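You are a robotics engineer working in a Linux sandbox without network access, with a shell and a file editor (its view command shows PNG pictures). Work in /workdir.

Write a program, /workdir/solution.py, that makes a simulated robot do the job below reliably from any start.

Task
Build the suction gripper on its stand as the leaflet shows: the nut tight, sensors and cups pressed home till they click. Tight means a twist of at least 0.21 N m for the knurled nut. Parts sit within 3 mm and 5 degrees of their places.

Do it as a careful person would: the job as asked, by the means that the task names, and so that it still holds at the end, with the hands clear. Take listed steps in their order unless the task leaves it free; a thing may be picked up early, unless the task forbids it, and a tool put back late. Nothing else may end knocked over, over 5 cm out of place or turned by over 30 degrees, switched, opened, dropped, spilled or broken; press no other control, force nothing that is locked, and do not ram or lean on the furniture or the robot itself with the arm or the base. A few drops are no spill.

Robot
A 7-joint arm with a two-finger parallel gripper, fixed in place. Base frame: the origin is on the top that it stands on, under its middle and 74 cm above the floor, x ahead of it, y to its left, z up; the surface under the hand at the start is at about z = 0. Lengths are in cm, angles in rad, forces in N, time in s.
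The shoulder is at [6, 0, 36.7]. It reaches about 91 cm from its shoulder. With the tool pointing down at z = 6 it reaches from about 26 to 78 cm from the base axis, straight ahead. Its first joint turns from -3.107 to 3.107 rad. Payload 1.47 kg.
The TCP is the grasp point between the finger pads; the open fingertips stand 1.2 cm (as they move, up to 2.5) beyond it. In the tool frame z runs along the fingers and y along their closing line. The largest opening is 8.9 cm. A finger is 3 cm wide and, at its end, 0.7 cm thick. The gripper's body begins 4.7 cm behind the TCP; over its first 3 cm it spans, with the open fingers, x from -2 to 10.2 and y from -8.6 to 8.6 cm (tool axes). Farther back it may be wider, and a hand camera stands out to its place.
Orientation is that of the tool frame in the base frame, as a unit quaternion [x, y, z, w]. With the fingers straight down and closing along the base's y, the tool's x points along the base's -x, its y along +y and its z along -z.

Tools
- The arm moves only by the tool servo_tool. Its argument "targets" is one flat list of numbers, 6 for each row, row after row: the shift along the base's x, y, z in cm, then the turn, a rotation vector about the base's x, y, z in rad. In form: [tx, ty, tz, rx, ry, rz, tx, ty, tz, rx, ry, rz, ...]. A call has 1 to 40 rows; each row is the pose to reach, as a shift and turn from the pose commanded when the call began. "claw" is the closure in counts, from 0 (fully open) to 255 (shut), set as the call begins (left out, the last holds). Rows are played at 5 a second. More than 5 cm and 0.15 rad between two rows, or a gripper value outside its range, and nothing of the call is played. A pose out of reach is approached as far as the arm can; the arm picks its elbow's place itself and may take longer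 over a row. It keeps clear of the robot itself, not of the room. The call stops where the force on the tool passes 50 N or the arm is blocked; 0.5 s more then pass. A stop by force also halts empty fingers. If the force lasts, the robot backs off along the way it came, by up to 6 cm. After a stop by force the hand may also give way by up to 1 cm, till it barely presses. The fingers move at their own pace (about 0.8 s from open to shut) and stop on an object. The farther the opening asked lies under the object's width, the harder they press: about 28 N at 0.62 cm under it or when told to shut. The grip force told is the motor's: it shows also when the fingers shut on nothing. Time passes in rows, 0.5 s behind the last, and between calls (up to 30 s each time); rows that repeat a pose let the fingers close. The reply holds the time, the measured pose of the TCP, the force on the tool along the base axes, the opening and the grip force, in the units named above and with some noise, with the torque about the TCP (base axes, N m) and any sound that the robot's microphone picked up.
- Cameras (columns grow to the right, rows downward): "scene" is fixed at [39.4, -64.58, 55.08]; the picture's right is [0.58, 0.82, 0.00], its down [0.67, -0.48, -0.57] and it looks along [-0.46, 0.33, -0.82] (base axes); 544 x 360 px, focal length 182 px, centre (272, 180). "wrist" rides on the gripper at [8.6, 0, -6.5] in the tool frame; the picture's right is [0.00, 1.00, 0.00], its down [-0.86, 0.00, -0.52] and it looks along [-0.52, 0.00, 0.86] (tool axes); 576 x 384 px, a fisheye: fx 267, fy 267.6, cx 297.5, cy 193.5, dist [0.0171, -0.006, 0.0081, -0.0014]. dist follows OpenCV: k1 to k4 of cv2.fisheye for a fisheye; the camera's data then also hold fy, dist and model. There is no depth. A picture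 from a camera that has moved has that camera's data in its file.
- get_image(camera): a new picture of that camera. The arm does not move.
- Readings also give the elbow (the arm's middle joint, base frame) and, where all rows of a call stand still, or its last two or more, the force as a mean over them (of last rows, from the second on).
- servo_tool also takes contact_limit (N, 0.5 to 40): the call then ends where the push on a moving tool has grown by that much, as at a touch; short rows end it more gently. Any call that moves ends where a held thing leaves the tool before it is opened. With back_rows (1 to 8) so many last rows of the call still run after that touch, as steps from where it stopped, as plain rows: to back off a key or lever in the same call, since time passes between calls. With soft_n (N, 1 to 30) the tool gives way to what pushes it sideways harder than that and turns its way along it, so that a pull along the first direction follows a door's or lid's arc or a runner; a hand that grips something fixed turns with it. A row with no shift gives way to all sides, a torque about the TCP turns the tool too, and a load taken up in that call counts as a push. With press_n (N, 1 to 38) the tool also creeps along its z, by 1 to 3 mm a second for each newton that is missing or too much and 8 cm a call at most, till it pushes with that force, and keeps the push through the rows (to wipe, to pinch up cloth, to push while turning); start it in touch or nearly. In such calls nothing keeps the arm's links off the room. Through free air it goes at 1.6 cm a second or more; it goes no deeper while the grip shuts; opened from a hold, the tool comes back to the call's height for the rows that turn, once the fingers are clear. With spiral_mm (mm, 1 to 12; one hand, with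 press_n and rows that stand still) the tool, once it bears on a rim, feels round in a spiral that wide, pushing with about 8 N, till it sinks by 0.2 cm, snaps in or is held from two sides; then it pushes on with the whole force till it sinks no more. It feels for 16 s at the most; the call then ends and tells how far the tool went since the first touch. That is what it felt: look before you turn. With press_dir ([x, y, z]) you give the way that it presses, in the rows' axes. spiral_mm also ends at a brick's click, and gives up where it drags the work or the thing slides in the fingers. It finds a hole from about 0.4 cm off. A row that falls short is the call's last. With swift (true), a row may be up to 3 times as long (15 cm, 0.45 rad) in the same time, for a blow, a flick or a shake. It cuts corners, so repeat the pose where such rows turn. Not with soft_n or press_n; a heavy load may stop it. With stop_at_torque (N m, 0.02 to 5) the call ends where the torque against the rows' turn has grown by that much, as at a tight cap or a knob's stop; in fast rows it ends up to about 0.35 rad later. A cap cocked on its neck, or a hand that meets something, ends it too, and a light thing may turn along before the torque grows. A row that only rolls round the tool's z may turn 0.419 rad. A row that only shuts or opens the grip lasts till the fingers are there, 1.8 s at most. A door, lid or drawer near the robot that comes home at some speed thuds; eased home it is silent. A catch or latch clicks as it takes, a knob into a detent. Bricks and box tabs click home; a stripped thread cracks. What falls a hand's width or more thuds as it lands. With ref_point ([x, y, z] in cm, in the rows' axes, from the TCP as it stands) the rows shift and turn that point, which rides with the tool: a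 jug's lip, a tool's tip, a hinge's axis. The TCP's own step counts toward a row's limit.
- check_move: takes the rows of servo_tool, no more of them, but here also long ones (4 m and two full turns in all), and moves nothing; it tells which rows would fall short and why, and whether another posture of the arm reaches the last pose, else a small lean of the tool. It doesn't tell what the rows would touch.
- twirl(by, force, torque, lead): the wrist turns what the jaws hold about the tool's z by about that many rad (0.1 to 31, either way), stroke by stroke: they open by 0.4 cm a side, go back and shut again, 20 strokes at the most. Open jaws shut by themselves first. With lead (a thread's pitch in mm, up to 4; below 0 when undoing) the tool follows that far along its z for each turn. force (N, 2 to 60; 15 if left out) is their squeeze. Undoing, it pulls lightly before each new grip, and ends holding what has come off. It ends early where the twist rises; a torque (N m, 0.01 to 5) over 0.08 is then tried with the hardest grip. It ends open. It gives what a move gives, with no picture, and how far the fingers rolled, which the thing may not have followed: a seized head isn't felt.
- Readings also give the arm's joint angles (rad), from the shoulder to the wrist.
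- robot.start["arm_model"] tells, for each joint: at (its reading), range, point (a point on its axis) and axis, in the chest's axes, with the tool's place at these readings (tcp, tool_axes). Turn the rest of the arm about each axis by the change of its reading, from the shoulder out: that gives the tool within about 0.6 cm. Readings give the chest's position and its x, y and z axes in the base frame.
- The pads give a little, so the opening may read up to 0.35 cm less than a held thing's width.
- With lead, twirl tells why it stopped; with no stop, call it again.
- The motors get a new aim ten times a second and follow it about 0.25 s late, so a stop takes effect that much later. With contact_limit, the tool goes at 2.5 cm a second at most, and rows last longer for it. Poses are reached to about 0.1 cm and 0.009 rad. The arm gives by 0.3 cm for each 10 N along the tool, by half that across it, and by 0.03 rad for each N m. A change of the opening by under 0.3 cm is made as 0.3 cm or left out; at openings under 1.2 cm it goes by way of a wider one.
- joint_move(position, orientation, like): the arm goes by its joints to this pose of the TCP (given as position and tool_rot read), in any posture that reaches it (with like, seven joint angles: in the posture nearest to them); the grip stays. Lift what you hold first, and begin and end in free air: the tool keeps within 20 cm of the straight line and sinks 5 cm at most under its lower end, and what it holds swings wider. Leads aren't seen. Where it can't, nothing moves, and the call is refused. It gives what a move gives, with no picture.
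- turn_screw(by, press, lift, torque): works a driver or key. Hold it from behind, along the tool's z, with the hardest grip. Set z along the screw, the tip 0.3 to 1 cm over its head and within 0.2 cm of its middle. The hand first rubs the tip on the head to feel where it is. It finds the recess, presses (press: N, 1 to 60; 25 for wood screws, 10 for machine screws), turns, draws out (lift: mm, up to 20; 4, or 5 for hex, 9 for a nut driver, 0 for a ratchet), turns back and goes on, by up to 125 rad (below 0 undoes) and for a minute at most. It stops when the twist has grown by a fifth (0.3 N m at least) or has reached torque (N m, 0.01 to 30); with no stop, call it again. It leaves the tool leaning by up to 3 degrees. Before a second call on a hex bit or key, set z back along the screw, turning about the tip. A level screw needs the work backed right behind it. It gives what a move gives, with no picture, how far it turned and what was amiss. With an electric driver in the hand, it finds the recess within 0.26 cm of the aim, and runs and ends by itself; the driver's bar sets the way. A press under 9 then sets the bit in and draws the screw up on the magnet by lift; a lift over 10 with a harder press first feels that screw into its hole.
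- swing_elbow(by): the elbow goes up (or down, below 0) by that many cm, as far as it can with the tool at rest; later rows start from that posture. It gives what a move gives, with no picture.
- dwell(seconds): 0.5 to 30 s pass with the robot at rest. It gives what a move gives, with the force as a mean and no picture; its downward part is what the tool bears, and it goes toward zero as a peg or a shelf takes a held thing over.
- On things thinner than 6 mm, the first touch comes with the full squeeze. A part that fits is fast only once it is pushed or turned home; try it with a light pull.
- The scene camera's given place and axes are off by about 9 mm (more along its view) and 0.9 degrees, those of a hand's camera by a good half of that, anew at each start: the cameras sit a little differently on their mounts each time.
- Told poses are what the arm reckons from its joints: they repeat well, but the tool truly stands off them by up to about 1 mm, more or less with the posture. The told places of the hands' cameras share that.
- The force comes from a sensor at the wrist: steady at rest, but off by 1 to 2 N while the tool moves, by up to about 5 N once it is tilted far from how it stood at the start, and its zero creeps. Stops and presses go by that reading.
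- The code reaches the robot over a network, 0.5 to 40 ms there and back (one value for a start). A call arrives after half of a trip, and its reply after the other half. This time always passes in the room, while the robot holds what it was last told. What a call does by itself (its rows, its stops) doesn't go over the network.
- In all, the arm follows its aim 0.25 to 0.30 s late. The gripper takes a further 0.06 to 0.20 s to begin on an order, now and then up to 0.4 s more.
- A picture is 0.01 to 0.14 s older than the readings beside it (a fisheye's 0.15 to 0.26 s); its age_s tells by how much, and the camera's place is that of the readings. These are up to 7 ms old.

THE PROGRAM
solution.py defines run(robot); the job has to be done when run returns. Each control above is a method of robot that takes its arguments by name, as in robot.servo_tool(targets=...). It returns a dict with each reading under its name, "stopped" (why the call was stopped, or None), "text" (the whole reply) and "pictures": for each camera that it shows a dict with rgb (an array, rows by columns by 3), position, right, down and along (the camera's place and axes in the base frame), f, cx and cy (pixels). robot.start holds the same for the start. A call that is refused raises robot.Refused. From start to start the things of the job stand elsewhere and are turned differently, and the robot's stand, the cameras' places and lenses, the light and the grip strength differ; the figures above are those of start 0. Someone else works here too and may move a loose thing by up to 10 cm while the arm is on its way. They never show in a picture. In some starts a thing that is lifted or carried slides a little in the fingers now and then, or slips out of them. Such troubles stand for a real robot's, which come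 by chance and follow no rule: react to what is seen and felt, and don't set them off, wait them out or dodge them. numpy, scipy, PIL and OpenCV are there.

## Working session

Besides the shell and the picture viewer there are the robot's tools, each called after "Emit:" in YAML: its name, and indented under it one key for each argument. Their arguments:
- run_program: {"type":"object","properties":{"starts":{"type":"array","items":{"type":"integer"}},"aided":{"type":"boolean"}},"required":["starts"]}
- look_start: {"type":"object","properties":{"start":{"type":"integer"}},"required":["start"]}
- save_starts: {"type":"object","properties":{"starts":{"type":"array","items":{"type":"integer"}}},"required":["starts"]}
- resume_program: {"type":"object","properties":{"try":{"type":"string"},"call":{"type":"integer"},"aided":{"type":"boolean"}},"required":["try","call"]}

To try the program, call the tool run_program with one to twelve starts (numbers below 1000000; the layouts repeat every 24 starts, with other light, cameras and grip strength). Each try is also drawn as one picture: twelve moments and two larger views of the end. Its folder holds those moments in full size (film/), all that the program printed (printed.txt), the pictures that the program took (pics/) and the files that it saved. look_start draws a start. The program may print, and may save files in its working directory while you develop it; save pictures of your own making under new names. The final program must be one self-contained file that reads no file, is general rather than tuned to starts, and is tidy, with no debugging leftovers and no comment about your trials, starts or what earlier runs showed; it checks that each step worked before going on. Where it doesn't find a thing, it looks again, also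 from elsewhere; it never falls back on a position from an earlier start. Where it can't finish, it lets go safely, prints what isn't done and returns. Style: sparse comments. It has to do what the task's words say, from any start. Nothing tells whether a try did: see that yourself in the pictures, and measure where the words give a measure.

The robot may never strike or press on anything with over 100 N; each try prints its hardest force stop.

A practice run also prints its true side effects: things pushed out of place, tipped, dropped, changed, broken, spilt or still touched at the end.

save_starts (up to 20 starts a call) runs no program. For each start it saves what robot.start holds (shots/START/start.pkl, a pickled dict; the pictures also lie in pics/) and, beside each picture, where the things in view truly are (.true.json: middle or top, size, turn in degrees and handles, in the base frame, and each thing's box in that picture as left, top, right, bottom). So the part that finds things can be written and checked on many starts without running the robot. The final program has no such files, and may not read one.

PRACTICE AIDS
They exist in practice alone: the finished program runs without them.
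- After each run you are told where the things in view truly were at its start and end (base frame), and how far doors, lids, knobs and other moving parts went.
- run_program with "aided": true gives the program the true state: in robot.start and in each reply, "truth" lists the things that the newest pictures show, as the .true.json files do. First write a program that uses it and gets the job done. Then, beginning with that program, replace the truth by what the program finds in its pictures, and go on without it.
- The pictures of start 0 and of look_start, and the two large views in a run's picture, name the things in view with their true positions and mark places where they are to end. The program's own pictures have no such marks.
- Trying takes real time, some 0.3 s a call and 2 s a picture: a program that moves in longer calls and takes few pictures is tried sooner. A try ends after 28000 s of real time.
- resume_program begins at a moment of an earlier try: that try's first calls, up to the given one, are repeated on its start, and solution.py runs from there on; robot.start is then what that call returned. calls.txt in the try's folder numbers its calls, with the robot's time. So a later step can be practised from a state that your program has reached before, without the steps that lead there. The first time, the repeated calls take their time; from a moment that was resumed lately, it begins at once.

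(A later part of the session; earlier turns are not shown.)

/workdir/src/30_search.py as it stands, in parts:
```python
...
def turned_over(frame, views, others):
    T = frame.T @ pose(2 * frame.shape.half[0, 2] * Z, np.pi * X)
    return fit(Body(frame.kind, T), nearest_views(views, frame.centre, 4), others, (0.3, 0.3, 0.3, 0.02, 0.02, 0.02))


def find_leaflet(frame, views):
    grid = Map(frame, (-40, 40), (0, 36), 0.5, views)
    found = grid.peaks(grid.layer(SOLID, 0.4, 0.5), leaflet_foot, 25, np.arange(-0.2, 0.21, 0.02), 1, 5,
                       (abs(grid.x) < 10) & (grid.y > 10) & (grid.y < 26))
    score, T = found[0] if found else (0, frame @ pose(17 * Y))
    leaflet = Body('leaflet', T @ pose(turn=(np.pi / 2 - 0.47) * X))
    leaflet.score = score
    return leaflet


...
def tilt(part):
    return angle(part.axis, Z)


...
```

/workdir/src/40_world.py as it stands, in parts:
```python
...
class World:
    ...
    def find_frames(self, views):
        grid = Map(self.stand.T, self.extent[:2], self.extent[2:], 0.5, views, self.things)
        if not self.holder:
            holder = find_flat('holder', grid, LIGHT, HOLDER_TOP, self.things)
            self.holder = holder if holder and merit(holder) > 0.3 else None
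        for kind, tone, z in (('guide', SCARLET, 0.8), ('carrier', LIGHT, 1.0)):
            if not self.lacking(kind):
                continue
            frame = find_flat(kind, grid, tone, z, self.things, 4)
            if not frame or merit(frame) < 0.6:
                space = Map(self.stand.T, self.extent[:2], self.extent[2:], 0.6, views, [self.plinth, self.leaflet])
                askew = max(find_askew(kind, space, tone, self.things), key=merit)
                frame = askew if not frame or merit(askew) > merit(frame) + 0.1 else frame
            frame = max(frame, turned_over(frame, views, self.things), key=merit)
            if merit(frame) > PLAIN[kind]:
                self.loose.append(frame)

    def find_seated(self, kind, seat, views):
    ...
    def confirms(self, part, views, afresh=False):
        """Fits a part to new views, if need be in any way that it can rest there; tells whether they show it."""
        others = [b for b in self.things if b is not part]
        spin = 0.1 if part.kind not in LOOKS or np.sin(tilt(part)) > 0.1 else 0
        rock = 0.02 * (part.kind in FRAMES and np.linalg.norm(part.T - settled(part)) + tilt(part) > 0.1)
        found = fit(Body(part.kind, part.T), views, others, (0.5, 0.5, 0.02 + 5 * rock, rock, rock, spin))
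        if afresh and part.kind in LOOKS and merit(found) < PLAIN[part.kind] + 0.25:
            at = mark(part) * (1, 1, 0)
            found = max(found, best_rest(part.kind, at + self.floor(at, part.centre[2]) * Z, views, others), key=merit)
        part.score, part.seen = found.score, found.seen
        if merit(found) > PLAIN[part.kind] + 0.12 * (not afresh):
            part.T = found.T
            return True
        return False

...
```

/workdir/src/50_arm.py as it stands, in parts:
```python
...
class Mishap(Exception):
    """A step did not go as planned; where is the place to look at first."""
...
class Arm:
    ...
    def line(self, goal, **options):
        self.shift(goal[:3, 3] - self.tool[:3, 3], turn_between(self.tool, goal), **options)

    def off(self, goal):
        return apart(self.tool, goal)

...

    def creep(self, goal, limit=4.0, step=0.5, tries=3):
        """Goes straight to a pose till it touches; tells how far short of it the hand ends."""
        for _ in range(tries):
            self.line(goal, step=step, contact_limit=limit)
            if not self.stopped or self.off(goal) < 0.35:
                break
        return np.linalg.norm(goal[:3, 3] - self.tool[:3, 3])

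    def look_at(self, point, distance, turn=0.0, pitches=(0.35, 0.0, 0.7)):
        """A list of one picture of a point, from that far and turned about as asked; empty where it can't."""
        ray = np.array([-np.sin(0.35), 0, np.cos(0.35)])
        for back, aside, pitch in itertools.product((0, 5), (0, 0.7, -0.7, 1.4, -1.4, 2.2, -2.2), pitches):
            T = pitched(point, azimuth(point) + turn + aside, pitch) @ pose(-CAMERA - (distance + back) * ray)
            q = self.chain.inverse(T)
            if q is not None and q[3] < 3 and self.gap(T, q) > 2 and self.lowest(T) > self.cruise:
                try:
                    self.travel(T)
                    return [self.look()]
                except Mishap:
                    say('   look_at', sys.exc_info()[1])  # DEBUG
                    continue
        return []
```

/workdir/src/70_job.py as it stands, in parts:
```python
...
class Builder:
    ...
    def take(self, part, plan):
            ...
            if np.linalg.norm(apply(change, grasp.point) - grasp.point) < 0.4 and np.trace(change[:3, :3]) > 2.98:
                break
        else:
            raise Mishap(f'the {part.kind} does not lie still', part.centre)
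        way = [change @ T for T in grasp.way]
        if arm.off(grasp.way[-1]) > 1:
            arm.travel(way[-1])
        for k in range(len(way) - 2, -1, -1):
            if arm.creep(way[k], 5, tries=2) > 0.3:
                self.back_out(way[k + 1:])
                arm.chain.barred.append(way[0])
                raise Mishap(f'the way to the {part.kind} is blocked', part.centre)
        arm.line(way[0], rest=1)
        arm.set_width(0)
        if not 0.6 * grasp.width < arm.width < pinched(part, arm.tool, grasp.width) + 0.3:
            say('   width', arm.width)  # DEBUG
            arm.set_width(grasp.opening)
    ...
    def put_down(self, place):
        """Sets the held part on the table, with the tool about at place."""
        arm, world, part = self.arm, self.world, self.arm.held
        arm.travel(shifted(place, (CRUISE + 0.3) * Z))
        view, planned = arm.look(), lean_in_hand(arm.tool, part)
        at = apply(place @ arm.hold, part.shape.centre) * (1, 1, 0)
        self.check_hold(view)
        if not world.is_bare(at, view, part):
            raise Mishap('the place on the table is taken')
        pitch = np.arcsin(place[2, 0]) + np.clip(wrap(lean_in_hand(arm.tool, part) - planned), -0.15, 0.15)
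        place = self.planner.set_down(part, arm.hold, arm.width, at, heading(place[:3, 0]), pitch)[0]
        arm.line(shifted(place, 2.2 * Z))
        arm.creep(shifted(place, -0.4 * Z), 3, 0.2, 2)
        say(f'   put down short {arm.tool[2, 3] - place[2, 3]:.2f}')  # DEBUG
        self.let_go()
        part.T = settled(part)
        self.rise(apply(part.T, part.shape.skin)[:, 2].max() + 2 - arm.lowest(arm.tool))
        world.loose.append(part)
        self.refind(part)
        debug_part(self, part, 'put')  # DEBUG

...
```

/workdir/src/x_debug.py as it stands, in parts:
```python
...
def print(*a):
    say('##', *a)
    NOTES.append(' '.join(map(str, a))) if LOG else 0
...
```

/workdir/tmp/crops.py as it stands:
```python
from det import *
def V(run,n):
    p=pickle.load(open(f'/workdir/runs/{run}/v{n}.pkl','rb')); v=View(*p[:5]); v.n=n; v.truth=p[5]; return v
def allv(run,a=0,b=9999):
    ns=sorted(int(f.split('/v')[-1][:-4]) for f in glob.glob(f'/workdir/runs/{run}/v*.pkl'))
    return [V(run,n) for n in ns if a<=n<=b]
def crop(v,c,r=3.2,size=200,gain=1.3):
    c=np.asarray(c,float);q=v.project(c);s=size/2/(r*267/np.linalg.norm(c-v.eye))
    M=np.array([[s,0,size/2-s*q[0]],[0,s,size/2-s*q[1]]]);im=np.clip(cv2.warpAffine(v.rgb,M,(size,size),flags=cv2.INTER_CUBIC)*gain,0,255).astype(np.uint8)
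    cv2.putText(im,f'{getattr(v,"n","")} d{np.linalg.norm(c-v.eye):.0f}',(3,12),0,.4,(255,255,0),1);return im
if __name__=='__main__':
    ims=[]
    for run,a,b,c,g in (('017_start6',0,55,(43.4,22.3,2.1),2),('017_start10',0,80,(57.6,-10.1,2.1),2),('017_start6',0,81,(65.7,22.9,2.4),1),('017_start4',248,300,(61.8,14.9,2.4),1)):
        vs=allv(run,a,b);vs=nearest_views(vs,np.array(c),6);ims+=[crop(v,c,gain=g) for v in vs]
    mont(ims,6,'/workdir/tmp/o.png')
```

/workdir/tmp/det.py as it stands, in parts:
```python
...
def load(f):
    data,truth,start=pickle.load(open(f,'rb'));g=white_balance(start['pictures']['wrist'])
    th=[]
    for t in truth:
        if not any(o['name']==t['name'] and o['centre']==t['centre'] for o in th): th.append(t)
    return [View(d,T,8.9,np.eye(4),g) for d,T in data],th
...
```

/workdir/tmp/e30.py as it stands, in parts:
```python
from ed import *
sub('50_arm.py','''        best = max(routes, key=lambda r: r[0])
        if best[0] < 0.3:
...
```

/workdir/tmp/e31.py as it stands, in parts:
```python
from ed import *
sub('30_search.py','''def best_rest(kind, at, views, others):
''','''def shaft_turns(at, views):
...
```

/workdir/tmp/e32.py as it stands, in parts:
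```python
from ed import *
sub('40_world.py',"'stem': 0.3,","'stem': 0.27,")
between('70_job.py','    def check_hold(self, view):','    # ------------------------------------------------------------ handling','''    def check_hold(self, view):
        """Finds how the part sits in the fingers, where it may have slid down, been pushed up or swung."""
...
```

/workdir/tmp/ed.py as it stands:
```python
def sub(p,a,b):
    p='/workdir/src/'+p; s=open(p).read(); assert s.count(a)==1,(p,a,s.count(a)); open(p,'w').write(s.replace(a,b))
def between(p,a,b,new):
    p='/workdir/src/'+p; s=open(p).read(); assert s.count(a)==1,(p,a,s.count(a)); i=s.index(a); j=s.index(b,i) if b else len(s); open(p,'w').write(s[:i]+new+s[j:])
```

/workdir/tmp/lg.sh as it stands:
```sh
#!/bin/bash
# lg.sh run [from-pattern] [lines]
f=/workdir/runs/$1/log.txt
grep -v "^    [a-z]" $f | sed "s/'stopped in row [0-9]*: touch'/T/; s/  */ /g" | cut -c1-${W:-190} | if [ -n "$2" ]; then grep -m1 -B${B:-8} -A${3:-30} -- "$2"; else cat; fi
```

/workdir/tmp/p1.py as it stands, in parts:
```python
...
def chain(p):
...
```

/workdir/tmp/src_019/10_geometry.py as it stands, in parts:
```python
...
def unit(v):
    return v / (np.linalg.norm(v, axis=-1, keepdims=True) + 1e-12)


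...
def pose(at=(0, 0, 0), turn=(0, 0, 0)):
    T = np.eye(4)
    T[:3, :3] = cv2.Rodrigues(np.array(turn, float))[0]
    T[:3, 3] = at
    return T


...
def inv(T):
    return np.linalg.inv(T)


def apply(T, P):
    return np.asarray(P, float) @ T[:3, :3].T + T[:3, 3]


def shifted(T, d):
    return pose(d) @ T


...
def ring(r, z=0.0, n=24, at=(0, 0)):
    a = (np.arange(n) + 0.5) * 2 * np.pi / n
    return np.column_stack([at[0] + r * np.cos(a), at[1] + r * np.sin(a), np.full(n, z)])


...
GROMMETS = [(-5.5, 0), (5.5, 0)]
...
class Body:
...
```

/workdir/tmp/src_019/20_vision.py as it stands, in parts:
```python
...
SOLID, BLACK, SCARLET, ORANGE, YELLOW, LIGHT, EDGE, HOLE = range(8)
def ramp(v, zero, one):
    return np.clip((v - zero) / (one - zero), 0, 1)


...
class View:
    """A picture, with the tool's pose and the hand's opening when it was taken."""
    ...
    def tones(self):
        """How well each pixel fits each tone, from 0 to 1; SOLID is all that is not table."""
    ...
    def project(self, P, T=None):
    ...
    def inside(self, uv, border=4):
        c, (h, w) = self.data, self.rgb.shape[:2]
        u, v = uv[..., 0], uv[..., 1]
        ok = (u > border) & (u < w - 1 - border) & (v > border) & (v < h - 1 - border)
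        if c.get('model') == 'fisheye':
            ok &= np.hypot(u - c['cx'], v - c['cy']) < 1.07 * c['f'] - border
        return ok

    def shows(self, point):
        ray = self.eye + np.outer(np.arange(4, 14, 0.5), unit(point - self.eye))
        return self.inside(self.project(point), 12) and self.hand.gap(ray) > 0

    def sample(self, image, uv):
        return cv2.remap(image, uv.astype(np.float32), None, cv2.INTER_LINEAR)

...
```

Emit:
run_program:
  starts: [4,6,9,10,12,14,16,21]
  aided: true

```text
start 4: the program ran to its end; ended at 811 s after 464 calls; force stops 0; side effects: none; picture: runs/022_start4/film.png
truly, at the start (base frame, cm): carrier frame middle [28.8, 26.2, 1.2], turned -59.0 degrees; guide frame middle [7.9, 26.6, 0.5], turned 18.0 degrees; cup stem middle [76.7, 32.4, 3.2], turned -65.0 degrees; cup stem middle [69.6, -1.3, 3.2], turned -118.0 degrees; cup stem middle [70.3, 3.5, 3.2], turned 102.0 degrees; cup stem middle [45.9, 30.3, 3.2], turned 168.0 degrees; suction cup middle [50.5, 15.9, 1.1], turned 79.0 degrees; suction cup middle [46.2, 8.6, 1.1], turned 53.0 degrees; suction cup middle [65.4, 9.0, 1.1], turned 83.0 degrees; board sensor middle [60.9, 33.1, 2.0], turned -4.0 degrees; board sensor middle [70.5, 34.1, 2.0], turned -153.0 degrees; knurled nut middle [66.3, 16.0, 2.4], turned 11.0 degrees
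truly, at the end (base frame, cm): carrier frame middle [48.0, 21.5, 7.4], turned -179.0 degrees; guide frame middle [48.0, 21.5, 9.1], turned 0.0 degrees; cup stem middle [53.5, 25.8, 9.4], turned -90.0 degrees; cup stem middle [53.6, 17.4, 9.4], turned -118.0 degrees; cup stem middle [42.5, 25.7, 9.4], turned 100.0 degrees; cup stem middle [42.6, 17.3, 9.4], turned 130.0 degrees; suction cup middle [42.5, 25.7, 12.9], turned -15.0 degrees; suction cup middle [42.6, 17.3, 12.9], turned 55.0 degrees; suction cup middle [53.5, 25.8, 12.9], turned 65.0 degrees; suction cup middle [53.6, 17.4, 12.9], turned 14.0 degrees; board sensor middle [42.5, 21.5, 10.4], turned -35.0 degrees; board sensor middle [53.5, 21.5, 10.4], turned 170.0 degrees; knurled nut middle [48.0, 21.5, 10.1], turned -36.0 degrees; leaflet middle [50.6, 47.5, 13.3], turned 0.0 degrees; parts holder middle [68.8, 19.8, 0.8], turned -1.0 degrees
The gripper is built. [464 calls, 84 pictures, 1184 s, cpu 39]

start 6: the program ran to its end; ended at 1209 s after 755 calls; force stops 1, the hardest at 50 N; side effects: none; picture: runs/022_start6/film.png
truly, at the start (base frame, cm): carrier frame middle [20.2, 16.6, 1.2], turned -2.0 degrees; guide frame middle [1.5, 27.5, 0.5], turned 9.0 degrees; cup stem middle [45.8, 34.1, 3.2], turned -59.0 degrees; cup stem middle [45.4, 9.2, 3.2], turned 71.0 degrees; cup stem middle [68.9, 8.2, 3.2], turned 125.0 degrees; cup stem middle [78.4, 29.1, 3.2], turned -125.0 degrees; suction cup middle [63.2, 10.6, 1.1], turned -12.0 degrees; suction cup middle [54.0, 15.0, 1.1], turned -60.0 degrees; suction cup middle [43.4, 22.3, 2.1], turned -7.0 degrees; suction cup middle [41.5, 17.1, 1.1], turned 88.0 degrees; board sensor middle [58.0, 44.3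, 2.0], turned -131.0 degrees; board sensor middle [45.0, 28.7, 2.0], turned 116.0 degrees; knurled nut middle [65.7, 22.9, 2.4], turned -170.0 degrees; parts holder middle [61.0, 25.5, 0.8], turned 0.0 degrees
truly, at the end (base frame, cm): carrier frame middle [38.0, 26.5, 7.4], turned 0.0 degrees; guide frame middle [38.1, 26.6, 8.9], turned 179.0 degrees; cup stem middle [32.6, 30.8, 9.4], turned -100.0 degrees; cup stem middle [32.5, 22.4, 9.4], turned 59.0 degrees; cup stem middle [43.5, 22.3, 9.4], turned 119.0 degrees; cup stem middle [43.6, 30.7, 9.4], turned -146.0 degrees; suction cup middle [63.2, 10.6, 1.1], turned -12.0 degrees; suction cup middle [54.0, 15.0, 1.1], turned -60.0 degrees; suction cup middle [51.0, -2.7, 1.1], turned 4.0 degrees; suction cup middle [58.0, -7.6, 1.1], turned 54.0 degrees; board sensor middle [54.0, 5.5, 2.0], turned -162.0 degrees; board sensor middle [61.0, 0.5, 2.0], turned 80.0 degrees; knurled nut middle [38.0, 26.5, 10.1], turned 148.0 degrees; parts holder middle [61.0, 25.5, 0.8], turned 0.0 degrees
the sensor does not click; trying again | the sensor does not click; trying again | the sensor does not click; trying again | the sensor does not click; trying again | the sensor does not click; trying again | the sensor does not click; trying again | the sensor does not click; trying again | the sensor does not click; trying again | the sensor does not click; trying again | Giving up: the sensor does not click. | Not mounted: sensor, sensor, cup, cup, cup, cup. [755 calls, 121 pictures, 1757 s, cpu 57]

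start 9: the program ran to its end; ended at 1055 s after 591 calls; force stops 0; side effects: none; picture: runs/022_start9/film.png
truly, at the start (base frame, cm): carrier frame middle [13.3, 30.3, 1.2], turned 3.0 degrees; guide frame middle [-7.3, 28.5, 0.5], turned 31.0 degrees; cup stem middle [33.5, 34.9, 3.2], turned -99.0 degrees; cup stem middle [26.7, 37.6, 3.2], turned 49.0 degrees; cup stem middle [37.2, 20.4, 3.2], turned 57.0 degrees; cup stem middle [41.7, 32.0, 3.2], turned 140.0 degrees; suction cup middle [50.6, 11.7, 1.1], turned 148.0 degrees; suction cup middle [43.0, 25.8, 1.1], turned -141.0 degrees; suction cup middle [41.4, 12.4, 1.1], turned -76.0 degrees; suction cup middle [70.8, 33.4, 1.1], turned -78.0 degrees; board sensor middle [62.4, 13.4, 2.0], turned 152.0 degrees; board sensor middle [58.7, 41.7, 2.0], turned -99.0 degrees; knurled nut middle [63.5, 29.8, 2.4], turned -13.0 degrees; leaflet middle [34.2, 52.5, 13.3], turned 1.0 degrees
truly, at the end (base frame, cm): carrier frame middle [33.0, 26.5, 7.4], turned 0.0 degrees; guide frame middle [33.0, 26.6, 9.1], turned -180.0 degrees; cup stem middle [27.6, 22.3, 9.4], turned -152.0 degrees; cup stem middle [27.6, 30.7, 9.4], turned 3.0 degrees; cup stem middle [38.6, 22.4, 9.4], turned 97.0 degrees; suction cup middle [27.6, 22.3, 12.9], turned 123.0 degrees; suction cup middle [27.6, 30.7, 12.9], turned -167.0 degrees; suction cup middle [38.6, 22.4, 12.9], turned -78.0 degrees; suction cup middle [38.6, 30.8, 12.9], turned -105.0 degrees; board sensor middle [38.5, 26.6, 10.4], turned 138.0 degrees; board sensor middle [27.5, 26.5, 10.4], turned -101.0 degrees; knurled nut middle [33.0, 26.5, 10.1], turned -69.0 degrees; leaflet middle [34.2, 52.5, 13.3], turned 1.0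 degrees; parts holder middle [56.0, 25.5, 0.8], turned 0.0 degrees
the grip on the carrier failed; trying again | the guide slipped out; trying again | the cup slipped out; trying again | The gripper is built. [591 calls, 112 pictures, 1433 s, cpu 48]

start 10: the program ran to its end; ended at 826 s after 473 calls; force stops 0; side effects: none; picture: runs/022_start10/film.png
truly, at the start (base frame, cm): carrier frame middle [33.9, -5.5, 1.2], turned 77.0 degrees; guide frame middle [21.7, 18.0, 0.5], turned -71.0 degrees; cup stem middle [46.3, -21.0, 3.2], turned 100.0 degrees; cup stem middle [69.0, -10.9, 3.2], turned 105.0 degrees; cup stem middle [52.9, 2.0, 3.2], turned -143.0 degrees; cup stem middle [77.5, -36.5, 3.2], turned 5.0 degrees; suction cup middle [57.5, -10.1, 2.1], turned 175.0 degrees; suction cup middle [66.3, -6.9, 1.1], turned -137.0 degrees; suction cup middle [51.5, -29.2, 1.1], turned -154.0 degrees; suction cup middle [65.4, -24.7, 2.7], turned 131.0 degrees; board sensor middle [82.1, -19.3, 2.0], turned -13.0 degrees; board sensor middle [51.5, -39.0, 2.0], turned -40.0 degrees; knurled nut middle [74.9, -31.3, 0.8], turned 148.0 degrees
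truly, at the end (base frame, cm): carrier frame middle [52.7, -8.1, 7.4], turned -45.0 degrees; guide frame middle [52.6, -8.1, 9.1], turned -45.0 degrees; cup stem middle [45.8, -7.2, 9.4], turned 82.0 degrees; cup stem middle [51.8, -1.3, 9.4], turned 71.0 degrees; cup stem middle [53.6, -15.0, 9.4], turned 171.0 degrees; suction cup middle [59.6, -9.0, 12.9], turned 156.0 degrees; suction cup middle [45.8, -7.2, 12.9], turned -161.0 degrees; suction cup middle [53.6, -15.0, 12.9], turned -166.0 degrees; suction cup middle [51.8, -1.3, 12.9], turned 108.0 degrees; board sensor middle [56.5, -11.9, 10.4], turned -43.0 degrees; board sensor middle [48.8, -4.2, 10.4], turned -44.0 degrees; knurled nut middle [52.7, -8.1, 10.1], turned 108.0 degrees; leaflet middle [71.9, 6.8, 13.3], turned -46.0 degrees; parts holder middle [65.9, -23.7, 0.8], turned -47.0 degrees
the way to the guide is blocked; trying again | The gripper is built. [473 calls, 89 pictures, 1163 s, cpu 43]

start 12: the program ran to its end; ended at 955 s after 546 calls; force stops 0; side effects: none; picture: runs/022_start12/film.png
truly, at the start (base frame, cm): carrier frame middle [32.1, -14.3, 1.2], turned 103.0 degrees; guide frame middle [23.7, 5.6, 0.5], turned -62.0 degrees; cup stem middle [17.5, -30.7, 3.2], turned 121.0 degrees; cup stem middle [18.9, -43.5, 3.2], turned 13.0 degrees; cup stem middle [44.3, -68.7, 3.2], turned 22.0 degrees; cup stem middle [40.7, -58.4, 3.2], turned -117.0 degrees; suction cup middle [19.9, -38.1, 1.1], turned 76.0 degrees; suction cup middle [17.6, -71.2, 1.1], turned -167.0 degrees; suction cup middle [24.5, -72.8, 1.1], turned -47.0 degrees; suction cup middle [27.1, -38.1, 2.1], turned 24.0 degrees; board sensor middle [38.7, -35.8, 2.0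], turned 68.0 degrees; board sensor middle [-0.4, -60.0, 2.0], turned -152.0 degrees; knurled nut middle [13.2, -45.3, 0.8], turned 25.0 degrees; leaflet middle [52.4, -33.0, 13.3], turned -90.0 degrees; parts holder middle [25.5, -56.0, 0.8], turned -90.0 degrees
truly, at the end (base frame, cm): carrier frame middle [26.5, -33.0, 7.4], turned 89.0 degrees; guide frame middle [26.5, -33.0, 9.1], turned -91.0 degrees; cup stem middle [22.4, -27.5, 9.4], turned 100.0 degrees; cup stem middle [30.8, -27.6, 9.4], turned -4.0 degrees; cup stem middle [22.3, -38.5, 9.4], turned -148.0 degrees; suction cup middle [22.4, -27.5, 12.9], turned 147.0 degrees; suction cup middle [22.3, -38.5, 12.9], turned -175.0 degrees; suction cup middle [30.7, -38.6, 12.9], turned -61.0 degrees; suction cup middle [30.8, -27.6, 12.9], turned -39.0 degrees; board sensor middle [26.6, -27.5, 10.4], turned 86.0 degrees; board sensor middle [26.4, -38.5, 10.4], turned -146.0 degrees; knurled nut middle [26.5, -33.0, 10.1], turned -69.0 degrees; leaflet middle [52.4, -33.0, 13.3], turned -90.0 degrees; parts holder middle [25.5, -56.0, 0.8], turned -90.0 degrees
the cup does not click; trying again | the cup slipped out; trying again | The gripper is built. [546 calls, 99 pictures, 1399 s, cpu 51]

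start 14: the program ran to its end; ended at 989 s after 517 calls; force stops 0; side effects: none; picture: runs/022_start14/film.png
truly, at the start (base frame, cm): carrier frame middle [18.8, 14.3, 1.2], turned 8.0 degrees; guide frame middle [31.2, 39.9, 0.5], turned -129.0 degrees; cup stem middle [38.0, 5.4, 3.2], turned -21.0 degrees; cup stem middle [18.5, -25.0, 3.2], turned 81.0 degrees; cup stem middle [43.8, -23.1, 3.2], turned 74.0 degrees; cup stem middle [39.0, -3.7, 3.2], turned 175.0 degrees; suction cup middle [32.1, 7.1, 2.1], turned -154.0 degrees; suction cup middle [33.7, -2.7, 2.1], turned -152.0 degrees; suction cup middle [19.0, -33.8, 1.1], turned -9.0 degrees; suction cup middle [18.2, -20.0, 1.1], turned 63.0 degrees; board sensor middle [13.0, -14.2, 2.0], turned -32.0 degrees; board sensor middle [25.5, -33.4, 2.0], turned 129.0 degrees; knurled nut middle [34.7, -34.4, 0.8], turned 137.0 degrees; leaflet middle [54.4, 4.7, 13.3], turned -95.0 degrees
truly, at the end (base frame, cm): carrier frame middle [31.5, 2.0, 7.4], turned 90.0 degrees; guide frame middle [31.5, 2.1, 9.1], turned -90.0 degrees; cup stem middle [27.3, -3.5, 9.4], turned -121.0 degrees; cup stem middle [27.3, 7.6, 9.4], turned 82.0 degrees; cup stem middle [35.7, 7.5, 9.4], turned 45.0 degrees; suction cup middle [35.7, -3.5, 12.9], turned 41.0 degrees; suction cup middle [35.7, 7.5, 12.9], turned -146.0 degrees; suction cup middle [27.3, -3.5, 12.9], turned -30.0 degrees; suction cup middle [27.3, 7.6, 12.9], turned 60.0 degrees; board sensor middle [31.5, -3.4, 10.4], turned -58.0 degrees; board sensor middle [31.5, 7.6, 10.4], turned 128.0 degrees; knurled nut middle [31.5, 2.0, 10.1], turned 110.0 degrees; leaflet middle [54.4, 4.7, 13.3], turned -95.0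 degrees; parts holder middle [30.5, -21.0, 0.8], turned -90.0 degrees
the arm did not get there; trying again | The gripper is built. [517 calls, 96 pictures, 1410 s, cpu 63]

start 16: the program ran to its end; ended at 872 s after 474 calls; force stops 0; side effects: none; picture: runs/022_start16/film.png
truly, at the start (base frame, cm): carrier frame middle [19.8, 24.7, 1.2], turned 7.0 degrees; guide frame middle [1.8, 33.7, 0.5], turned -119.0 degrees; cup stem middle [34.9, 7.9, 3.2], turned 78.0 degrees; cup stem middle [53.7, 31.5, 3.2], turned 62.0 degrees; cup stem middle [48.6, 12.2, 3.2], turned 128.0 degrees; cup stem middle [74.9, 35.1, 3.2], turned 3.0 degrees; suction cup middle [42.7, 31.4, 1.1], turned 131.0 degrees; suction cup middle [60.1, 5.4, 1.1], turned -134.0 degrees; suction cup middle [69.3, 8.0, 1.1], turned -67.0 degrees; suction cup middle [75.2, 9.1, 1.1], turned -142.0 degrees; board sensor middle [62.5, 37.0, 2.0], turned -36.0 degrees; board sensor middle [52.4, 3.9, 2.0], turned 98.0 degrees; knurled nut middle [40.8, 13.9, 0.8], turned -132.0 degrees; leaflet middle [36.0, 46.6, 13.3], turned -3.0 degrees; parts holder middle [61.0, 20.5, 0.8], turned 0.0 degrees
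truly, at the end (base frame, cm): carrier frame middle [38.0, 21.5, 7.4], turned -1.0 degrees; guide frame middle [38.0, 21.5, 9.1], turned 179.0 degrees; cup stem middle [32.5, 17.4, 9.4], turned 60.0 degrees; cup stem middle [43.5, 17.2, 9.4], turned 29.0 degrees; cup stem middle [32.6, 25.8, 9.4], turned 112.0 degrees; cup stem middle [43.6, 25.6, 9.4], turned -25.0 degrees; suction cup middle [32.5, 17.4, 12.9], turned 105.0 degrees; suction cup middle [32.6, 25.8, 12.9], turned -140.0 degrees; suction cup middle [43.5, 17.2, 12.9], turned -75.0 degrees; suction cup middle [43.7, 25.6, 12.9], turned -150.0 degrees; board sensor middle [43.5, 21.4, 10.4], turned -70.0 degrees; board sensor middle [32.5, 21.6, 10.4], turned 94.0 degrees; knurled nut middle [38.0, 21.5, 10.1], turned 97.0 degrees; leaflet middle [36.0, 46.6, 13.3], turned -3.0 degrees; parts holder middle [61.0, 20.5, 0.8], turned 0.0 degrees
the grip on the nut failed; trying again | The gripper is built. [474 calls, 82 pictures, 1134 s, cpu 37]

start 21: the program ran to its end; ended at 942 s after 560 calls; force stops 0; side effects: none; picture: runs/022_start21/film.png
truly, at the start (base frame, cm): carrier frame middle [44.3, 12.0, 1.2], turned 35.0 degrees; guide frame middle [21.3, 10.0, 0.5], turned -79.0 degrees; cup stem middle [58.7, 57.1, 3.2], turned 16.0 degrees; cup stem middle [24.5, 30.7, 3.2], turned 176.0 degrees; cup stem middle [49.9, 24.1, 3.2], turned -98.0 degrees; cup stem middle [60.9, 21.9, 3.2], turned -108.0 degrees; suction cup middle [39.7, 30.9, 1.1], turned -152.0 degrees; suction cup middle [40.3, 48.9, 1.1], turned 132.0 degrees; suction cup middle [65.5, 43.6, 1.1], turned -77.0 degrees; suction cup middle [44.8, 43.5, 2.7], turned -70.0 degrees;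 board sensor middle [43.0, 27.5, 2.0], turned 98.0 degrees; board sensor middle [44.5, 56.5, 2.0], turned -108.0 degrees; knurled nut middle [54.3, 59.7, 0.8], turned -178.0 degrees
truly, at the end (base frame, cm): carrier frame middle [32.9, 27.9, 7.4], turned 45.0 degrees; guide frame middle [32.9, 27.9, 9.1], turned -136.0 degrees; cup stem middle [26.1, 27.1, 9.4], turned 163.0 degrees; cup stem middle [31.9, 21.1, 9.4], turned -83.0 degrees; cup stem middle [39.8, 28.8, 9.4], turned -85.0 degrees; suction cup middle [26.1, 27.1, 12.9], turned -149.0 degrees; suction cup middle [39.8, 28.8, 12.9], turned -156.0 degrees; suction cup middle [33.9, 34.8, 12.9], turned -54.0 degrees; suction cup middle [31.9, 21.1, 12.9], turned -73.0 degrees; board sensor middle [29.0, 24.1, 10.4], turned 105.0 degrees; board sensor middle [36.9, 31.8, 10.4], turned -119.0 degrees; knurled nut middle [32.9, 27.9, 10.1], turned 148.0 degrees; leaflet middle [14.7, 46.7, 13.3], turned 46.0 degrees; parts holder middle [49.8, 43.5, 0.8], turned 45.0 degrees
the cup does not click; trying again | the cup does not click; trying again | The gripper is built. [560 calls, 99 pictures, 1406 s, cpu 44]
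```

```bash
cd /workdir && head -18 runs/022_start6/log.txt | cut -c1-170; W=200 B=2 tmp/lg.sh 022_start6 "take guide" 60; grep -h "^    guide" runs/022_start*/log.txt | cut -c1-120 | head -30
```

```text
     |6 12.0 [41.18, 22.01, 14.98] F [1.1, -1.1, -0.3] w 8.88 ['out of reach, approached as far as the arm can: row 1']
   elbow [-2.5  5.6 -0.7] [-1.6  3.4 -0.3] 0.04 1.1
   posture [ 0.58  0.04 -0.59 -0.02  0.16  0.07 -0.11] [ 0.43  0.2   0.    2.37  0.54  0.72 -2.21]
   posture [ 0.34 -0.01 -0.34  0.01 -0.11 -0.03  0.09] [ 0.84 -0.22  0.    2.62  0.53  0.7  -1.67]
   posture [-0.4  -0.02  0.4  -0.01  0.21  0.02 -0.17] [ 1.71 -0.37  0.    2.69 -0.    0.82 -0.  ]
   posture [-0.61  0.04  0.62 -0.02 -0.15  0.07  0.11] [ 0.94  0.17  0.    2.41 -0.54  0.71  2.22]
   posture [-0.35 -0.01  0.36  0.    0.1  -0.02 -0.08] [ 0.4  -0.15  0.    2.58 -0.54  0.54  1.31]
   posture [-0.27  0.03  0.32 -0.01 -0.31  0.03  0.19] [ 0.49  0.58  0.    1.65  0.    0.56 -0.  ]
     |31 42.3 [49.66, 28.72, 20.9] F [0.8, -1.3, 0.1] w 8.88 ['out of reach, approached as far as the arm can: row 1']
   elbow [ 3.7 -6.8 -1. ] [ 2.6 -4.9 -0.5] 0.06 0.9
   posture [-0.75  0.07  0.76  0.03 -0.36 -0.07  0.26] [ 0.53  0.22  0.    2.21  0.52  0.53 -1.26]
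world@33 stand [37.95 26.55  0.02] yaw 0.0 tilt 0 mount [ 0.34 -0.13  0.77] extent [-58.  60. -41.  37.] leaflet 0.89 lacking []
    guide [ 1.4  27.56  0.8 ] yaw 9.3 tilt 180 0.74 718 err [-0.1  0.1 -0.2] T0 Y9.0
    carrier [20.11 16.68 -0.  ] yaw -2.1 tilt 0 0.60 724 err [-0.1  0.1 -0. ] T0 Y-2.0
    stem [45.33  9.24  0.04] yaw 0.0 tilt 0 0.70 340 err [-0.1  0.  -0. ] T0
    stem [68.83  8.26  0.04] yaw 0.0 tilt 0 0.65 347 err [-0.1  0.1 -0. ] T0
    stem [45.74 34.14  0.04] yaw 0.0 tilt 0 0.58 337 err [-0.1  0.  -0. ] T0
    stem [78.4  29.18  0.05] yaw 0.0 tilt 0 0.52 334 err [-0.   0.1 -0. ] T0
 confirm stem [ 0.04 0.01 -0.01] score 0.70 71
 mounted@231 [43.42 30.8 6.31] yaw 0.4 tilt 0 score 0.70 71 err [-0.1 0. -0.1] T0
 take guide [ 1.4 27.56 0.8 ] yaw 9.3 tilt 180 by [ 6.19 32.28 2.94] yaw 99.3 tilt 157 open 3.9 cost 10.67 legs 4 [39.27 -9.55 9.37] yaw 28.4 tilt 113
 posture [-0.6 0.04 0.61 -0. -0.14 0.01 0.11] [ 1.61 0.18 0. 2.32 -0.06 1.04 -0.09]
 seen@241 [ 1.39 27.65 0.83] yaw 9.2 tilt 179 score 0.76 205 err [-0.1 0.2 -0.2] T0 Y9.0
 width 2.41 point [1.19 0. 2.07]
 posture [ 0.32 0.03 -0.26 -0.01 0.08 -0.21 0.04] [-1.11 0.74 0. 2.67 -1.49 -1.17 -0.29]
 hold@254 w 2.41 firm [-0.02 -0. 0.11] [-0.4 1. -0.1] 0.88 85 slid [-0.02 -0. 0.11] [-0.4 1. -0.1] 0.88 85 err [0.1 0.1 0.1] T91 Y-62.0 
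 |256 385.4 [39.26, -9.62, 9.6] F [-1.0, -1.3, 0.7] w 2.41 [T]
 |257 386.4 [39.31, -9.61, 9.55] F [-1.3, -1.7, 1.9] w 2.41 [T]
 put down short 0.04
 put@260 [38.59 -3.67 5.5 ] yaw -62.1 tilt 90 score 0.92 85 err [0.1 0.1 0. ] T90 Y-62.0
 take guide [38.59 -3.67 5.5 ] yaw -62.1 tilt 90 by [38.31 2.42 10.89] yaw 27.9 tilt 151 open 3.9 cost 4.31 legs 2 [38.43 4.22 2.66] yaw -40.4 tilt 119
 seen@272 [38.59 -3.67 5.44] yaw -62.1 tilt 90 score 0.61 201 err [ 0.1 0.1 -0.1] T90 Y-62.0
 width 2.41 point [-1.16 0.01 2.02]
 posture [ 0.42 0.05 -0.3 0. 0.14 0.32 -0. ] [ 1.01 0.91 0. 2.6 1.5 -1.05 0.42]
 hold@281 w 2.41 firm [-0.17 0.09 -0.07] [-0.1 -3.2 0. ] 0.70 191 slid [-0.17 0.09 -0.07] [-0.1 -3.2 0. ] 0.70 191 err [-0.1 -0. 0.2] T177 Y-130.0 
 |282 431.2 [38.49, 4.27, 7.02] F [-2.2, 1.9, -0.7] w 2.41 ["out of reach, approached as far as the arm can: row 2 (row 2: the arm would meet the robot's body; short by 2.0 cm and 0.017 rad)"]
 |283 432.1 [38.49, 4.26, 7.05] F [-2.1, 2.0, -0.7] w 2.41 ["out of reach, approached as far as the arm can: row 2 (row 2: the arm would meet the robot's body; short by 0.4 cm and 0.0 rad)"]
 put down short 4.22
 doubt@286 0.45 195
 posture [ 0.57 -0.02 -0.6 0. -0.12 0. 0.09] [-0.07 -0.08 0. 2.75 -0. 0.47 1.33]
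 posture [ 0.89 -0.05 -0.94 -0.01 -0.22 0.02 0.16] [-0.14 -0.08 0. 2.75 -0. 0.47 -1.33]
 put@293 [38.9 -3.22 0.1 ] yaw -131.0 tilt 0 score 0.58 617 err [-0.1 -0. 0.1] T180 Y-131.0
 take guide [38.9 -3.22 0.1 ] yaw -131.0 tilt 0 by [38.9 -3.22 2.65] yaw 49.0 tilt 180 open 5.1 cost 0.14 legs 2 False
 posture [ 0.6 0.02 -0.55 -0. 0.24 0.01 -0.17] [-0.1 0.11 0. 2.75 -0. 0.28 -0.95]
 seen@303 [38.94 -3.21 0.22] yaw -130.9 tilt 0 score 0.81 188 err [-0.1 -0. 0.2] T180 Y-131.0
 width 3.6 point [ 0. -0.02 1.98]
 hold@311 w 3.6 firm [-0.07 0.01 -0.01] [ 0. -0.1 -0.2] 0.65 125 slid [-0.07 0.01 -0.01] [ 0. -0.1 -0.2] 0.65 125 err [-0.1 0. 0.2] T180 Y-180.0 
 base moved [-0.03 0.03 -0.01] -0.36 score 0.82 43
 |314 481.9 [38.04, 26.66, 14.39] F [0.3, 0.2, -0.5] w 3.6 [T]
 |315 483.1 [38.0, 26.6, 14.3] F [0.6, 0.4, -1.2] w 3.6 [T]
 |316 484.2 [38.03, 26.61, 14.25] F [0.9, 0.1, -0.5] w 3.6 [T]
 sink short 3.05 off [0.08 0.01]
 |317 488.0 [37.99, 26.6, 11.19] F [0.9, -0.2, -0.2] w 3.6 ['the tool went since the first touch: [-0.08, -0.03, -2.93]', 'stopped in row 3: it sank and bears again, or is held from two sides; the com
 |318 489.2 [37.99, 26.62, 11.19] F [0.8, -0.2, 0.4] w 3.6 [T]
 sink short -0.01 off [0.04 0.02]
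 confirm guide [ 0.1 0.02 -0.04] score 0.72 138
 mounted@321 [37.98 26.6 8.6 ] yaw -0.5 tilt 0 score 0.72 138 err [-0.1 -0. 0.2] T180 Y179.0
 take nut [65.63 22.96 1.64] yaw 0.0 tilt 0 by [65.63 22.96 4.42] yaw 21.1 tilt 180 open 4.2 cost 0.30 legs 2 False
 seen@325 [65.64 22.95 1.64] yaw 0.0 tilt 0 score 0.83 64 err [-0.1 0.1 -0. ] T0
 width 2.76 point [-0.05 0.06 1.78]
 learn@329 [-0.08 -0.03 -0. ] 0.89 40 err [-0.2 0. -0. ] T1
 hold@334 w 2.76 firm [-0.01 0.06 0.01] [ 0. 0. -0.] 0.86 40 slid [-0.01 0.06 0.01] [ 0. 0. -0.] 0.86 40 err [-0.1 0.1 0. ] T1 
 base moved [-0.03 -0.02 0. ] -0.04 score 0.70 101
 |337 513.3 [38.13, 26.7, 13.55] F [0.4, 0.6, -0.5] w 2.76 [T]
 |338 514.3 [38.12, 26.69, 13.53] F [0.1, 0.3, 0.0] w 2.76 [T]
 |339 515.4 [38.12, 26.68, 13.52] F [0.0, -0.1, 0.3] w 2.76 [T]
 sink short 1.32 off [0.04 0.08]
 |340 518.3 [38.06, 26.55, 12.81] F [0.6, 0.4, 0.3] w 2.68 ['the tool went since the first touch: [-0.06, -0.14, -0.68]', 'stopped in row 3: it sank and bears again, or is held from two sides; the com
 |341 519.3 [38.06, 26.55, 12.81] F [0.5, 0.6, 0.8] w 2.68 [T]
 |342 520.2 [38.06, 26.55, 12.81] F [0.3, 0.7, 0.6] w 2.68 [T]
 |343 521.2 [38.06, 26.55, 12.81] F [0.4, 0.6, 0.8] w 2.68 [T]
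 sink short 0.61 off [-0.02 -0.05]
 |346 586.5 [38.06, 26.54, 12.45] F [0.3, 0.1, -0.2] w 4.08 ['fingers rolled: 18.5', 'strokes: 7']
 |347 647.4 [38.07, 26.54, 12.14] F [0.5, 0.5, 0.2] w 4.08 ['fingers rolled: 15.708', 'strokes: 6']
 |348 680.8 [38.06, 26.54, 12.08] F [0.2, 0.4, -0.5] w 4.08 ['fingers rolled: 3.613', 'strokes: 4', 'stopped: the twist at the wrist rose to the torque asked for']
 |350 694.5 [37.98, 26.51, 12.52] F [0.1, 0.6, 0.0] w 4.2 ['fingers rolled: 0.367', 'strokes: 2', 'stopped: the twist at the wrist rose to the torque asked for']
 tight at 0.29
 confirm nut [-0.01 -0.03 0.01] score 0.72 64
 mounted@352 [37.94 26.55 9.41] yaw -0.6 tilt 0 score 0.72 64 err [-0.1 0. 0.1] T0
 take sensor [57.97 44.39 0.03] yaw 0.0 tilt 0 by [58.31 44.68 4.63] yaw 40.5 tilt 180 open 2.9 cost 0.47 legs 2 False
 seen@357 [57.94 44.34 0.03] yaw 0.0 tilt 0 score 0.58 84 err [-0.1 0. -0. ] T0
    guide [21.77 18.    0.02] yaw 108.6 tilt 0 0.84 768 err [0.1 0.  0. ] T0 Y-71.0
    guide [21.77 17.97  0.02] yaw 108.6 tilt 0 0.92 640 err [ 0.1 -0.   0. ] T0 Y-71.0
    guide [23.8   5.63  0.  ] yaw -62.1 tilt 0 0.72 711 err [0.1 0.  0. ] T0 Y-62.0
    guide [31.32 39.75  0.02] yaw 51.0 tilt 0 0.87 797 err [ 0.1 -0.2  0. ] T0 Y-129.0
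    guide [ 1.91 33.92 -0.06] yaw 60.9 tilt 0 0.81 510 err [ 0.1  0.2 -0. ] T0 Y-119.0
    guide [ 1.94 33.93 -0.06] yaw 60.9 tilt 0 0.88 392 err [ 0.1  0.2 -0. ] T0 Y-119.0
    guide [21.19  9.88  0.02] yaw 100.8 tilt 0 0.72 814 err [-0.1 -0.1  0. ] T0 Y-79.0
    guide [ 8.05 26.67 -0.02] yaw 18.3 tilt 0 0.73 647 err [ 0.1  0.1 -0. ] T0 Y18.0
    guide [ 1.4  27.56  0.8 ] yaw 9.3 tilt 180 0.74 718 err [-0.1  0.1 -0.2] T0 Y9.0
    guide [-7.43 28.46 -0.01] yaw 30.8 tilt 0 0.68 625 err [-0.1 -0.   0. ] T0 Y31.0
    guide [-7.49 28.48 -0.01] yaw 30.7 tilt 0 0.73 410 err [-0.2 -0.   0. ] T0 Y31.0
    guide [60.93  1.54  0.07] yaw 91.4 tilt 0 0.83 639 err [-0.1  0.   0.1] T0 Y-89.0
```

```bash
cd /workdir/tmp && export OMP_NUM_THREADS=1 OPENBLAS_NUM_THREADS=1 && cat > gface.py <<'E'
from crops import *
def stat(g,view):
    out=[]
    facing=unit(apply(inv(g.T),view.eye)-g.shape.centre)[2]
    z=0.9*(facing>0)
    for x,y in GROMMETS:
        P=np.vstack([ring(0.85,z,12,(x,y)),ring(0.4,z,6,(x,2.2)),ring(0.4,z,6,(x,-2.2))])
        uv=view.project(apply(g.T,P))[None]
        if not view.inside(uv).all() or not view.shows(apply(g.T,(x,y,z))): continue
        red=view.sample(view.tones[SCARLET],uv)[0]
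        out.append((facing,red[:12].mean(),min(red[12:18].mean(),red[18:].mean()),np.linalg.norm(view.eye-g.centre)))
    return out
rows=[]
for run in sorted(glob.glob('/workdir/runs/02[2]_*')+glob.glob('/workdir/runs/019_*')):
    r=run.split('/')[-1]
    for f in glob.glob(run+'/v*.pkl'):
        p=pickle.load(open(f,'rb'));g=[Body(*x) for x in p[6]['loose'] if x[0]=='guide'];t=[t for t in p[5] if t['name']=='guide frame']
        if not g or not t or np.linalg.norm(g[0].centre-t[0]['centre'])>.5: continue
        v=View(*p[:5]);g=g[0]
        right=abs(np.degrees(tilt(g))-t[0]['tilt'])<30
        if 60<t[0]['tilt']<120: continue
        for s in stat(g,v): rows.append((r,f.split('/v')[-1],t[0]['tilt']>90,*s))
pickle.dump(rows,open('gface.pkl','wb'))
A=np.array([r[2:] for r in rows],float);print(len(A),A[:,0].sum())
for flip in (0,1):
    for lo,hi in ((.3,.5),(.5,.7),(.7,1.01)):
        m=(A[:,0]==flip)&(abs(A[:,1])>lo)&(abs(A[:,1])<=hi)
        k=m&(A[:,3]>.7)
        print(flip,lo,m.sum(),k.sum(),k.any() and np.percentile(A[k,2]/A[k,3],[0,5,50,95,100]).round(2))
E
python3 gface.py; grep -h "put down short" ../runs/02*/log.txt ../runs/019*/log.txt | awk '{print $4}' | sort -n | tr '\n' ' '
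```

```text
563 9.0
0 0.3 294 136 [0.   0.03 0.28 0.79 0.92]
0 0.5 121 100 [0.   0.   0.14 0.55 0.88]
0 0.7 100 97 [0.   0.   0.   0.15 0.47]
1 0.3 0 0 False
1 0.5 1 1 [1.02 1.02 1.02 1.02 1.02]
1 0.7 8 8 [0.89 0.9  0.97 1.   1.  ]
-0.42 -0.35 -0.34 -0.29 -0.28 -0.22 -0.21 -0.15 -0.14 -0.12 -0.12 -0.12 -0.11 -0.11 -0.11 -0.10 -0.09 -0.09 -0.08 -0.08 -0.08 -0.08 -0.07 -0.07 -0.07 -0.07 -0.07 -0.07 -0.07 -0.06 -0.06 -0.06 -0.06 -0.05 -0.05 -0.05 -0.05 -0.05 -0.05 -0.05 -0.04 -0.04 -0.04 -0.03 -0.03 -0.03 -0.03 -0.03 -0.03 -0.02 -0.02 -0.02 -0.02 -0.02 -0.02 -0.02 -0.02 -0.02 -0.01 -0.01 -0.01 -0.01 -0.01 -0.01 -0.01 -0.01 -0.01 -0.01 -0.01 -0.01 -0.01 -0.01 -0.01 -0.01 -0.00 -0.00 -0.00 0.00 0.00 0.00 0.00 0.00 0.00 0.01 0.01 0.01 0.01 0.01 0.01 0.01 0.02 0.02 0.02 0.02 0.02 0.02 0.02 0.02 0.02 0.02 0.02 0.03 0.03 0.03 0.03 0.03 0.03 0.03 0.04 0.04 0.04 0.04 0.04 0.04 0.05 0.05 0.05 0.05 0.05 0.05 0.05 0.05 0.05 0.06 0.06 0.06 0.06 0.06 0.07 0.08 0.08 0.08 0.08 0.08 0.12 0.22 4.22 
```

```bash
cd /workdir/tmp && export OMP_NUM_THREADS=1 OPENBLAS_NUM_THREADS=1 && cat > e33.py <<'E'
from ed import *
sub('30_search.py','''def find_leaflet(frame, views):
''','''def face_checked(guide, views, others):
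    """The guide, turned over where the red round its two large holes tells so: on top, dark grommets cover it."""
    agreement = 0
    for view, (x, y) in itertools.product(views, GROMMETS):
        facing = unit(apply(inv(guide.T), view.eye) - (x, y, 0.4))[2]
        P = np.vstack([ring(r, 0.9 * (facing > 0), 12, (x, y + along)) for r, along in ((0.85, 0), (0.4, 2.2), (0.4, -2.2))])
        uv = view.project(apply(guide.T, P))[None]
        hole, *bar = view.sample(view.tones[SCARLET], uv).reshape(3, -1).mean(1)
        if min(bar) > 0.7 and view.inside(uv).all() and view.shows(apply(guide.T, (x, y, 0.4))):
            agreement += ramp(abs(facing), 0.5, 0.8) * np.sign(facing) * (0.65 - hole / min(bar))
    return turned_over(guide, views, others) if agreement < -0.1 else guide


def find_leaflet(frame, views):
''')
sub('40_world.py','''            frame = max(frame, turned_over(frame, views, self.things), key=merit)
''','''            frame = max(frame, turned_over(frame, views, self.things), key=merit)
            if kind == 'guide':
                frame = face_checked(frame, views, self.things)
''')
sub('40_world.py','''        part.score, part.seen = found.score, found.seen
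''','''        if part.kind == 'guide':
            found = face_checked(found, views, others)
        part.score, part.seen = found.score, found.seen
''')
between('50_arm.py','    def creep(self','    def look_at','''    def creep(self, goal, limit=4.0, step=0.5):
        """Goes straight to a pose till it is held up twice at one place; tells how far short of it the hand ends."""
        short = np.inf
        for _ in range(5):
            self.line(goal, step=step, contact_limit=limit)
            before, short = short, np.linalg.norm(goal[:3, 3] - self.tool[:3, 3])
            if not self.stopped or self.off(goal) < 0.35 or short > before - 0.12:
                break
        return short

''')
sub('70_job.py',"arm.creep(way[k], 5, tries=2)","arm.creep(way[k], 5)")
sub('70_job.py','''        arm.creep(shifted(place, -0.4 * Z), 3, 0.2, 2)
''','''        if arm.creep(shifted(place, -0.4 * Z), 3, 0.2) > 0.7 and not arm.stopped:
            arm.chain.barred.append(place)
            raise Mishap('the arm cannot get down to the table')
''')
E
python3 e33.py && cd .. && ./build.sh dev && cd tmp && cat > gf2.py <<'E'
from crops import *
bad=0;n=0
for run in sorted(glob.glob('/workdir/runs/02[2]_*')+glob.glob('/workdir/runs/019_*')):
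    r=run.split('/')[-1];res=''
    for f in sorted(glob.glob(run+'/v*.pkl'),key=lambda f:int(f.split('/v')[-1][:-4])):
        p=pickle.load(open(f,'rb'));g=[Body(*x) for x in p[6]['loose'] if x[0]=='guide'];t=[t for t in p[5] if t['name']=='guide frame']
        if not g or not t or np.linalg.norm(g[0].centre-t[0]['centre'])>.5 or 60<t[0]['tilt']<120: continue
        v=View(*p[:5]);g=g[0]
        if np.linalg.norm(v.eye-g.centre)>30: continue
        if abs(np.degrees(tilt(g))-t[0]['tilt'])>30: g.T=g.T@pose(.8*Z,np.pi*X)
        w=Body('guide',g.T@pose(.8*Z,np.pi*X))
        a=face_checked(g,[v],[]) is g;b=face_checked(w,[v],[]) is not w
        res+={(1,1):'+',(1,0):'.',(0,0):'X',(0,1):'x'}[int(a),int(b)]
    print(r,res)
E
python3 gf2.py; python3 bench.py ../runs/022_start6/survey0.pkl; grep -h "cannot\|meet the robot" ../runs/022*/log.txt | cut -c1-250
```

```text
019_start12 +++
019_start13 +
019_start14 ++..++.
019_start15 ..++++
019_start16 ++
019_start17 +.+++
019_start18 .+
019_start19 +
019_start20 +
019_start21 ++.+..+
019_start22 +
019_start23 +
022_start10 .+++++
022_start12 +
022_start14 ++..++++.+
022_start16 +
022_start21 ++.+..+
022_start4 ++++
022_start6 +++++
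022_start9 .+++++
022_start6/survey0.pkl 16s carrier 0.59/0.00 guide 0.70/0.00 stem 0.47/0.00 sensor 0.65/0.00 cup 0.73/0.00 nut 0.56/0.24
     |327 717.8 [13.35, -14.57, 12.48] F [0.8, 0.6, -0.4] w 2.75 ["out of reach, approached as far as the arm can: row 1 (row 1: the arm would meet the robot's body; short by 0.7 cm and 0.0 rad)"]
     |369 785.7 [13.29, -14.62, 5.55] F [-0.1, 0.0, 0.0] w 1.4 ["out of reach, approached as far as the arm can: row 1 (row 1: the arm would meet the robot's body; short by 0.3 cm and 0.0 rad)"]
     |282 431.2 [38.49, 4.27, 7.02] F [-2.2, 1.9, -0.7] w 2.41 ["out of reach, approached as far as the arm can: row 2 (row 2: the arm would meet the robot's body; short by 2.0 cm and 0.017 rad)"]
     |283 432.1 [38.49, 4.26, 7.05] F [-2.1, 2.0, -0.7] w 2.41 ["out of reach, approached as far as the arm can: row 2 (row 2: the arm would meet the robot's body; short by 0.4 cm and 0.0 rad)"]
```

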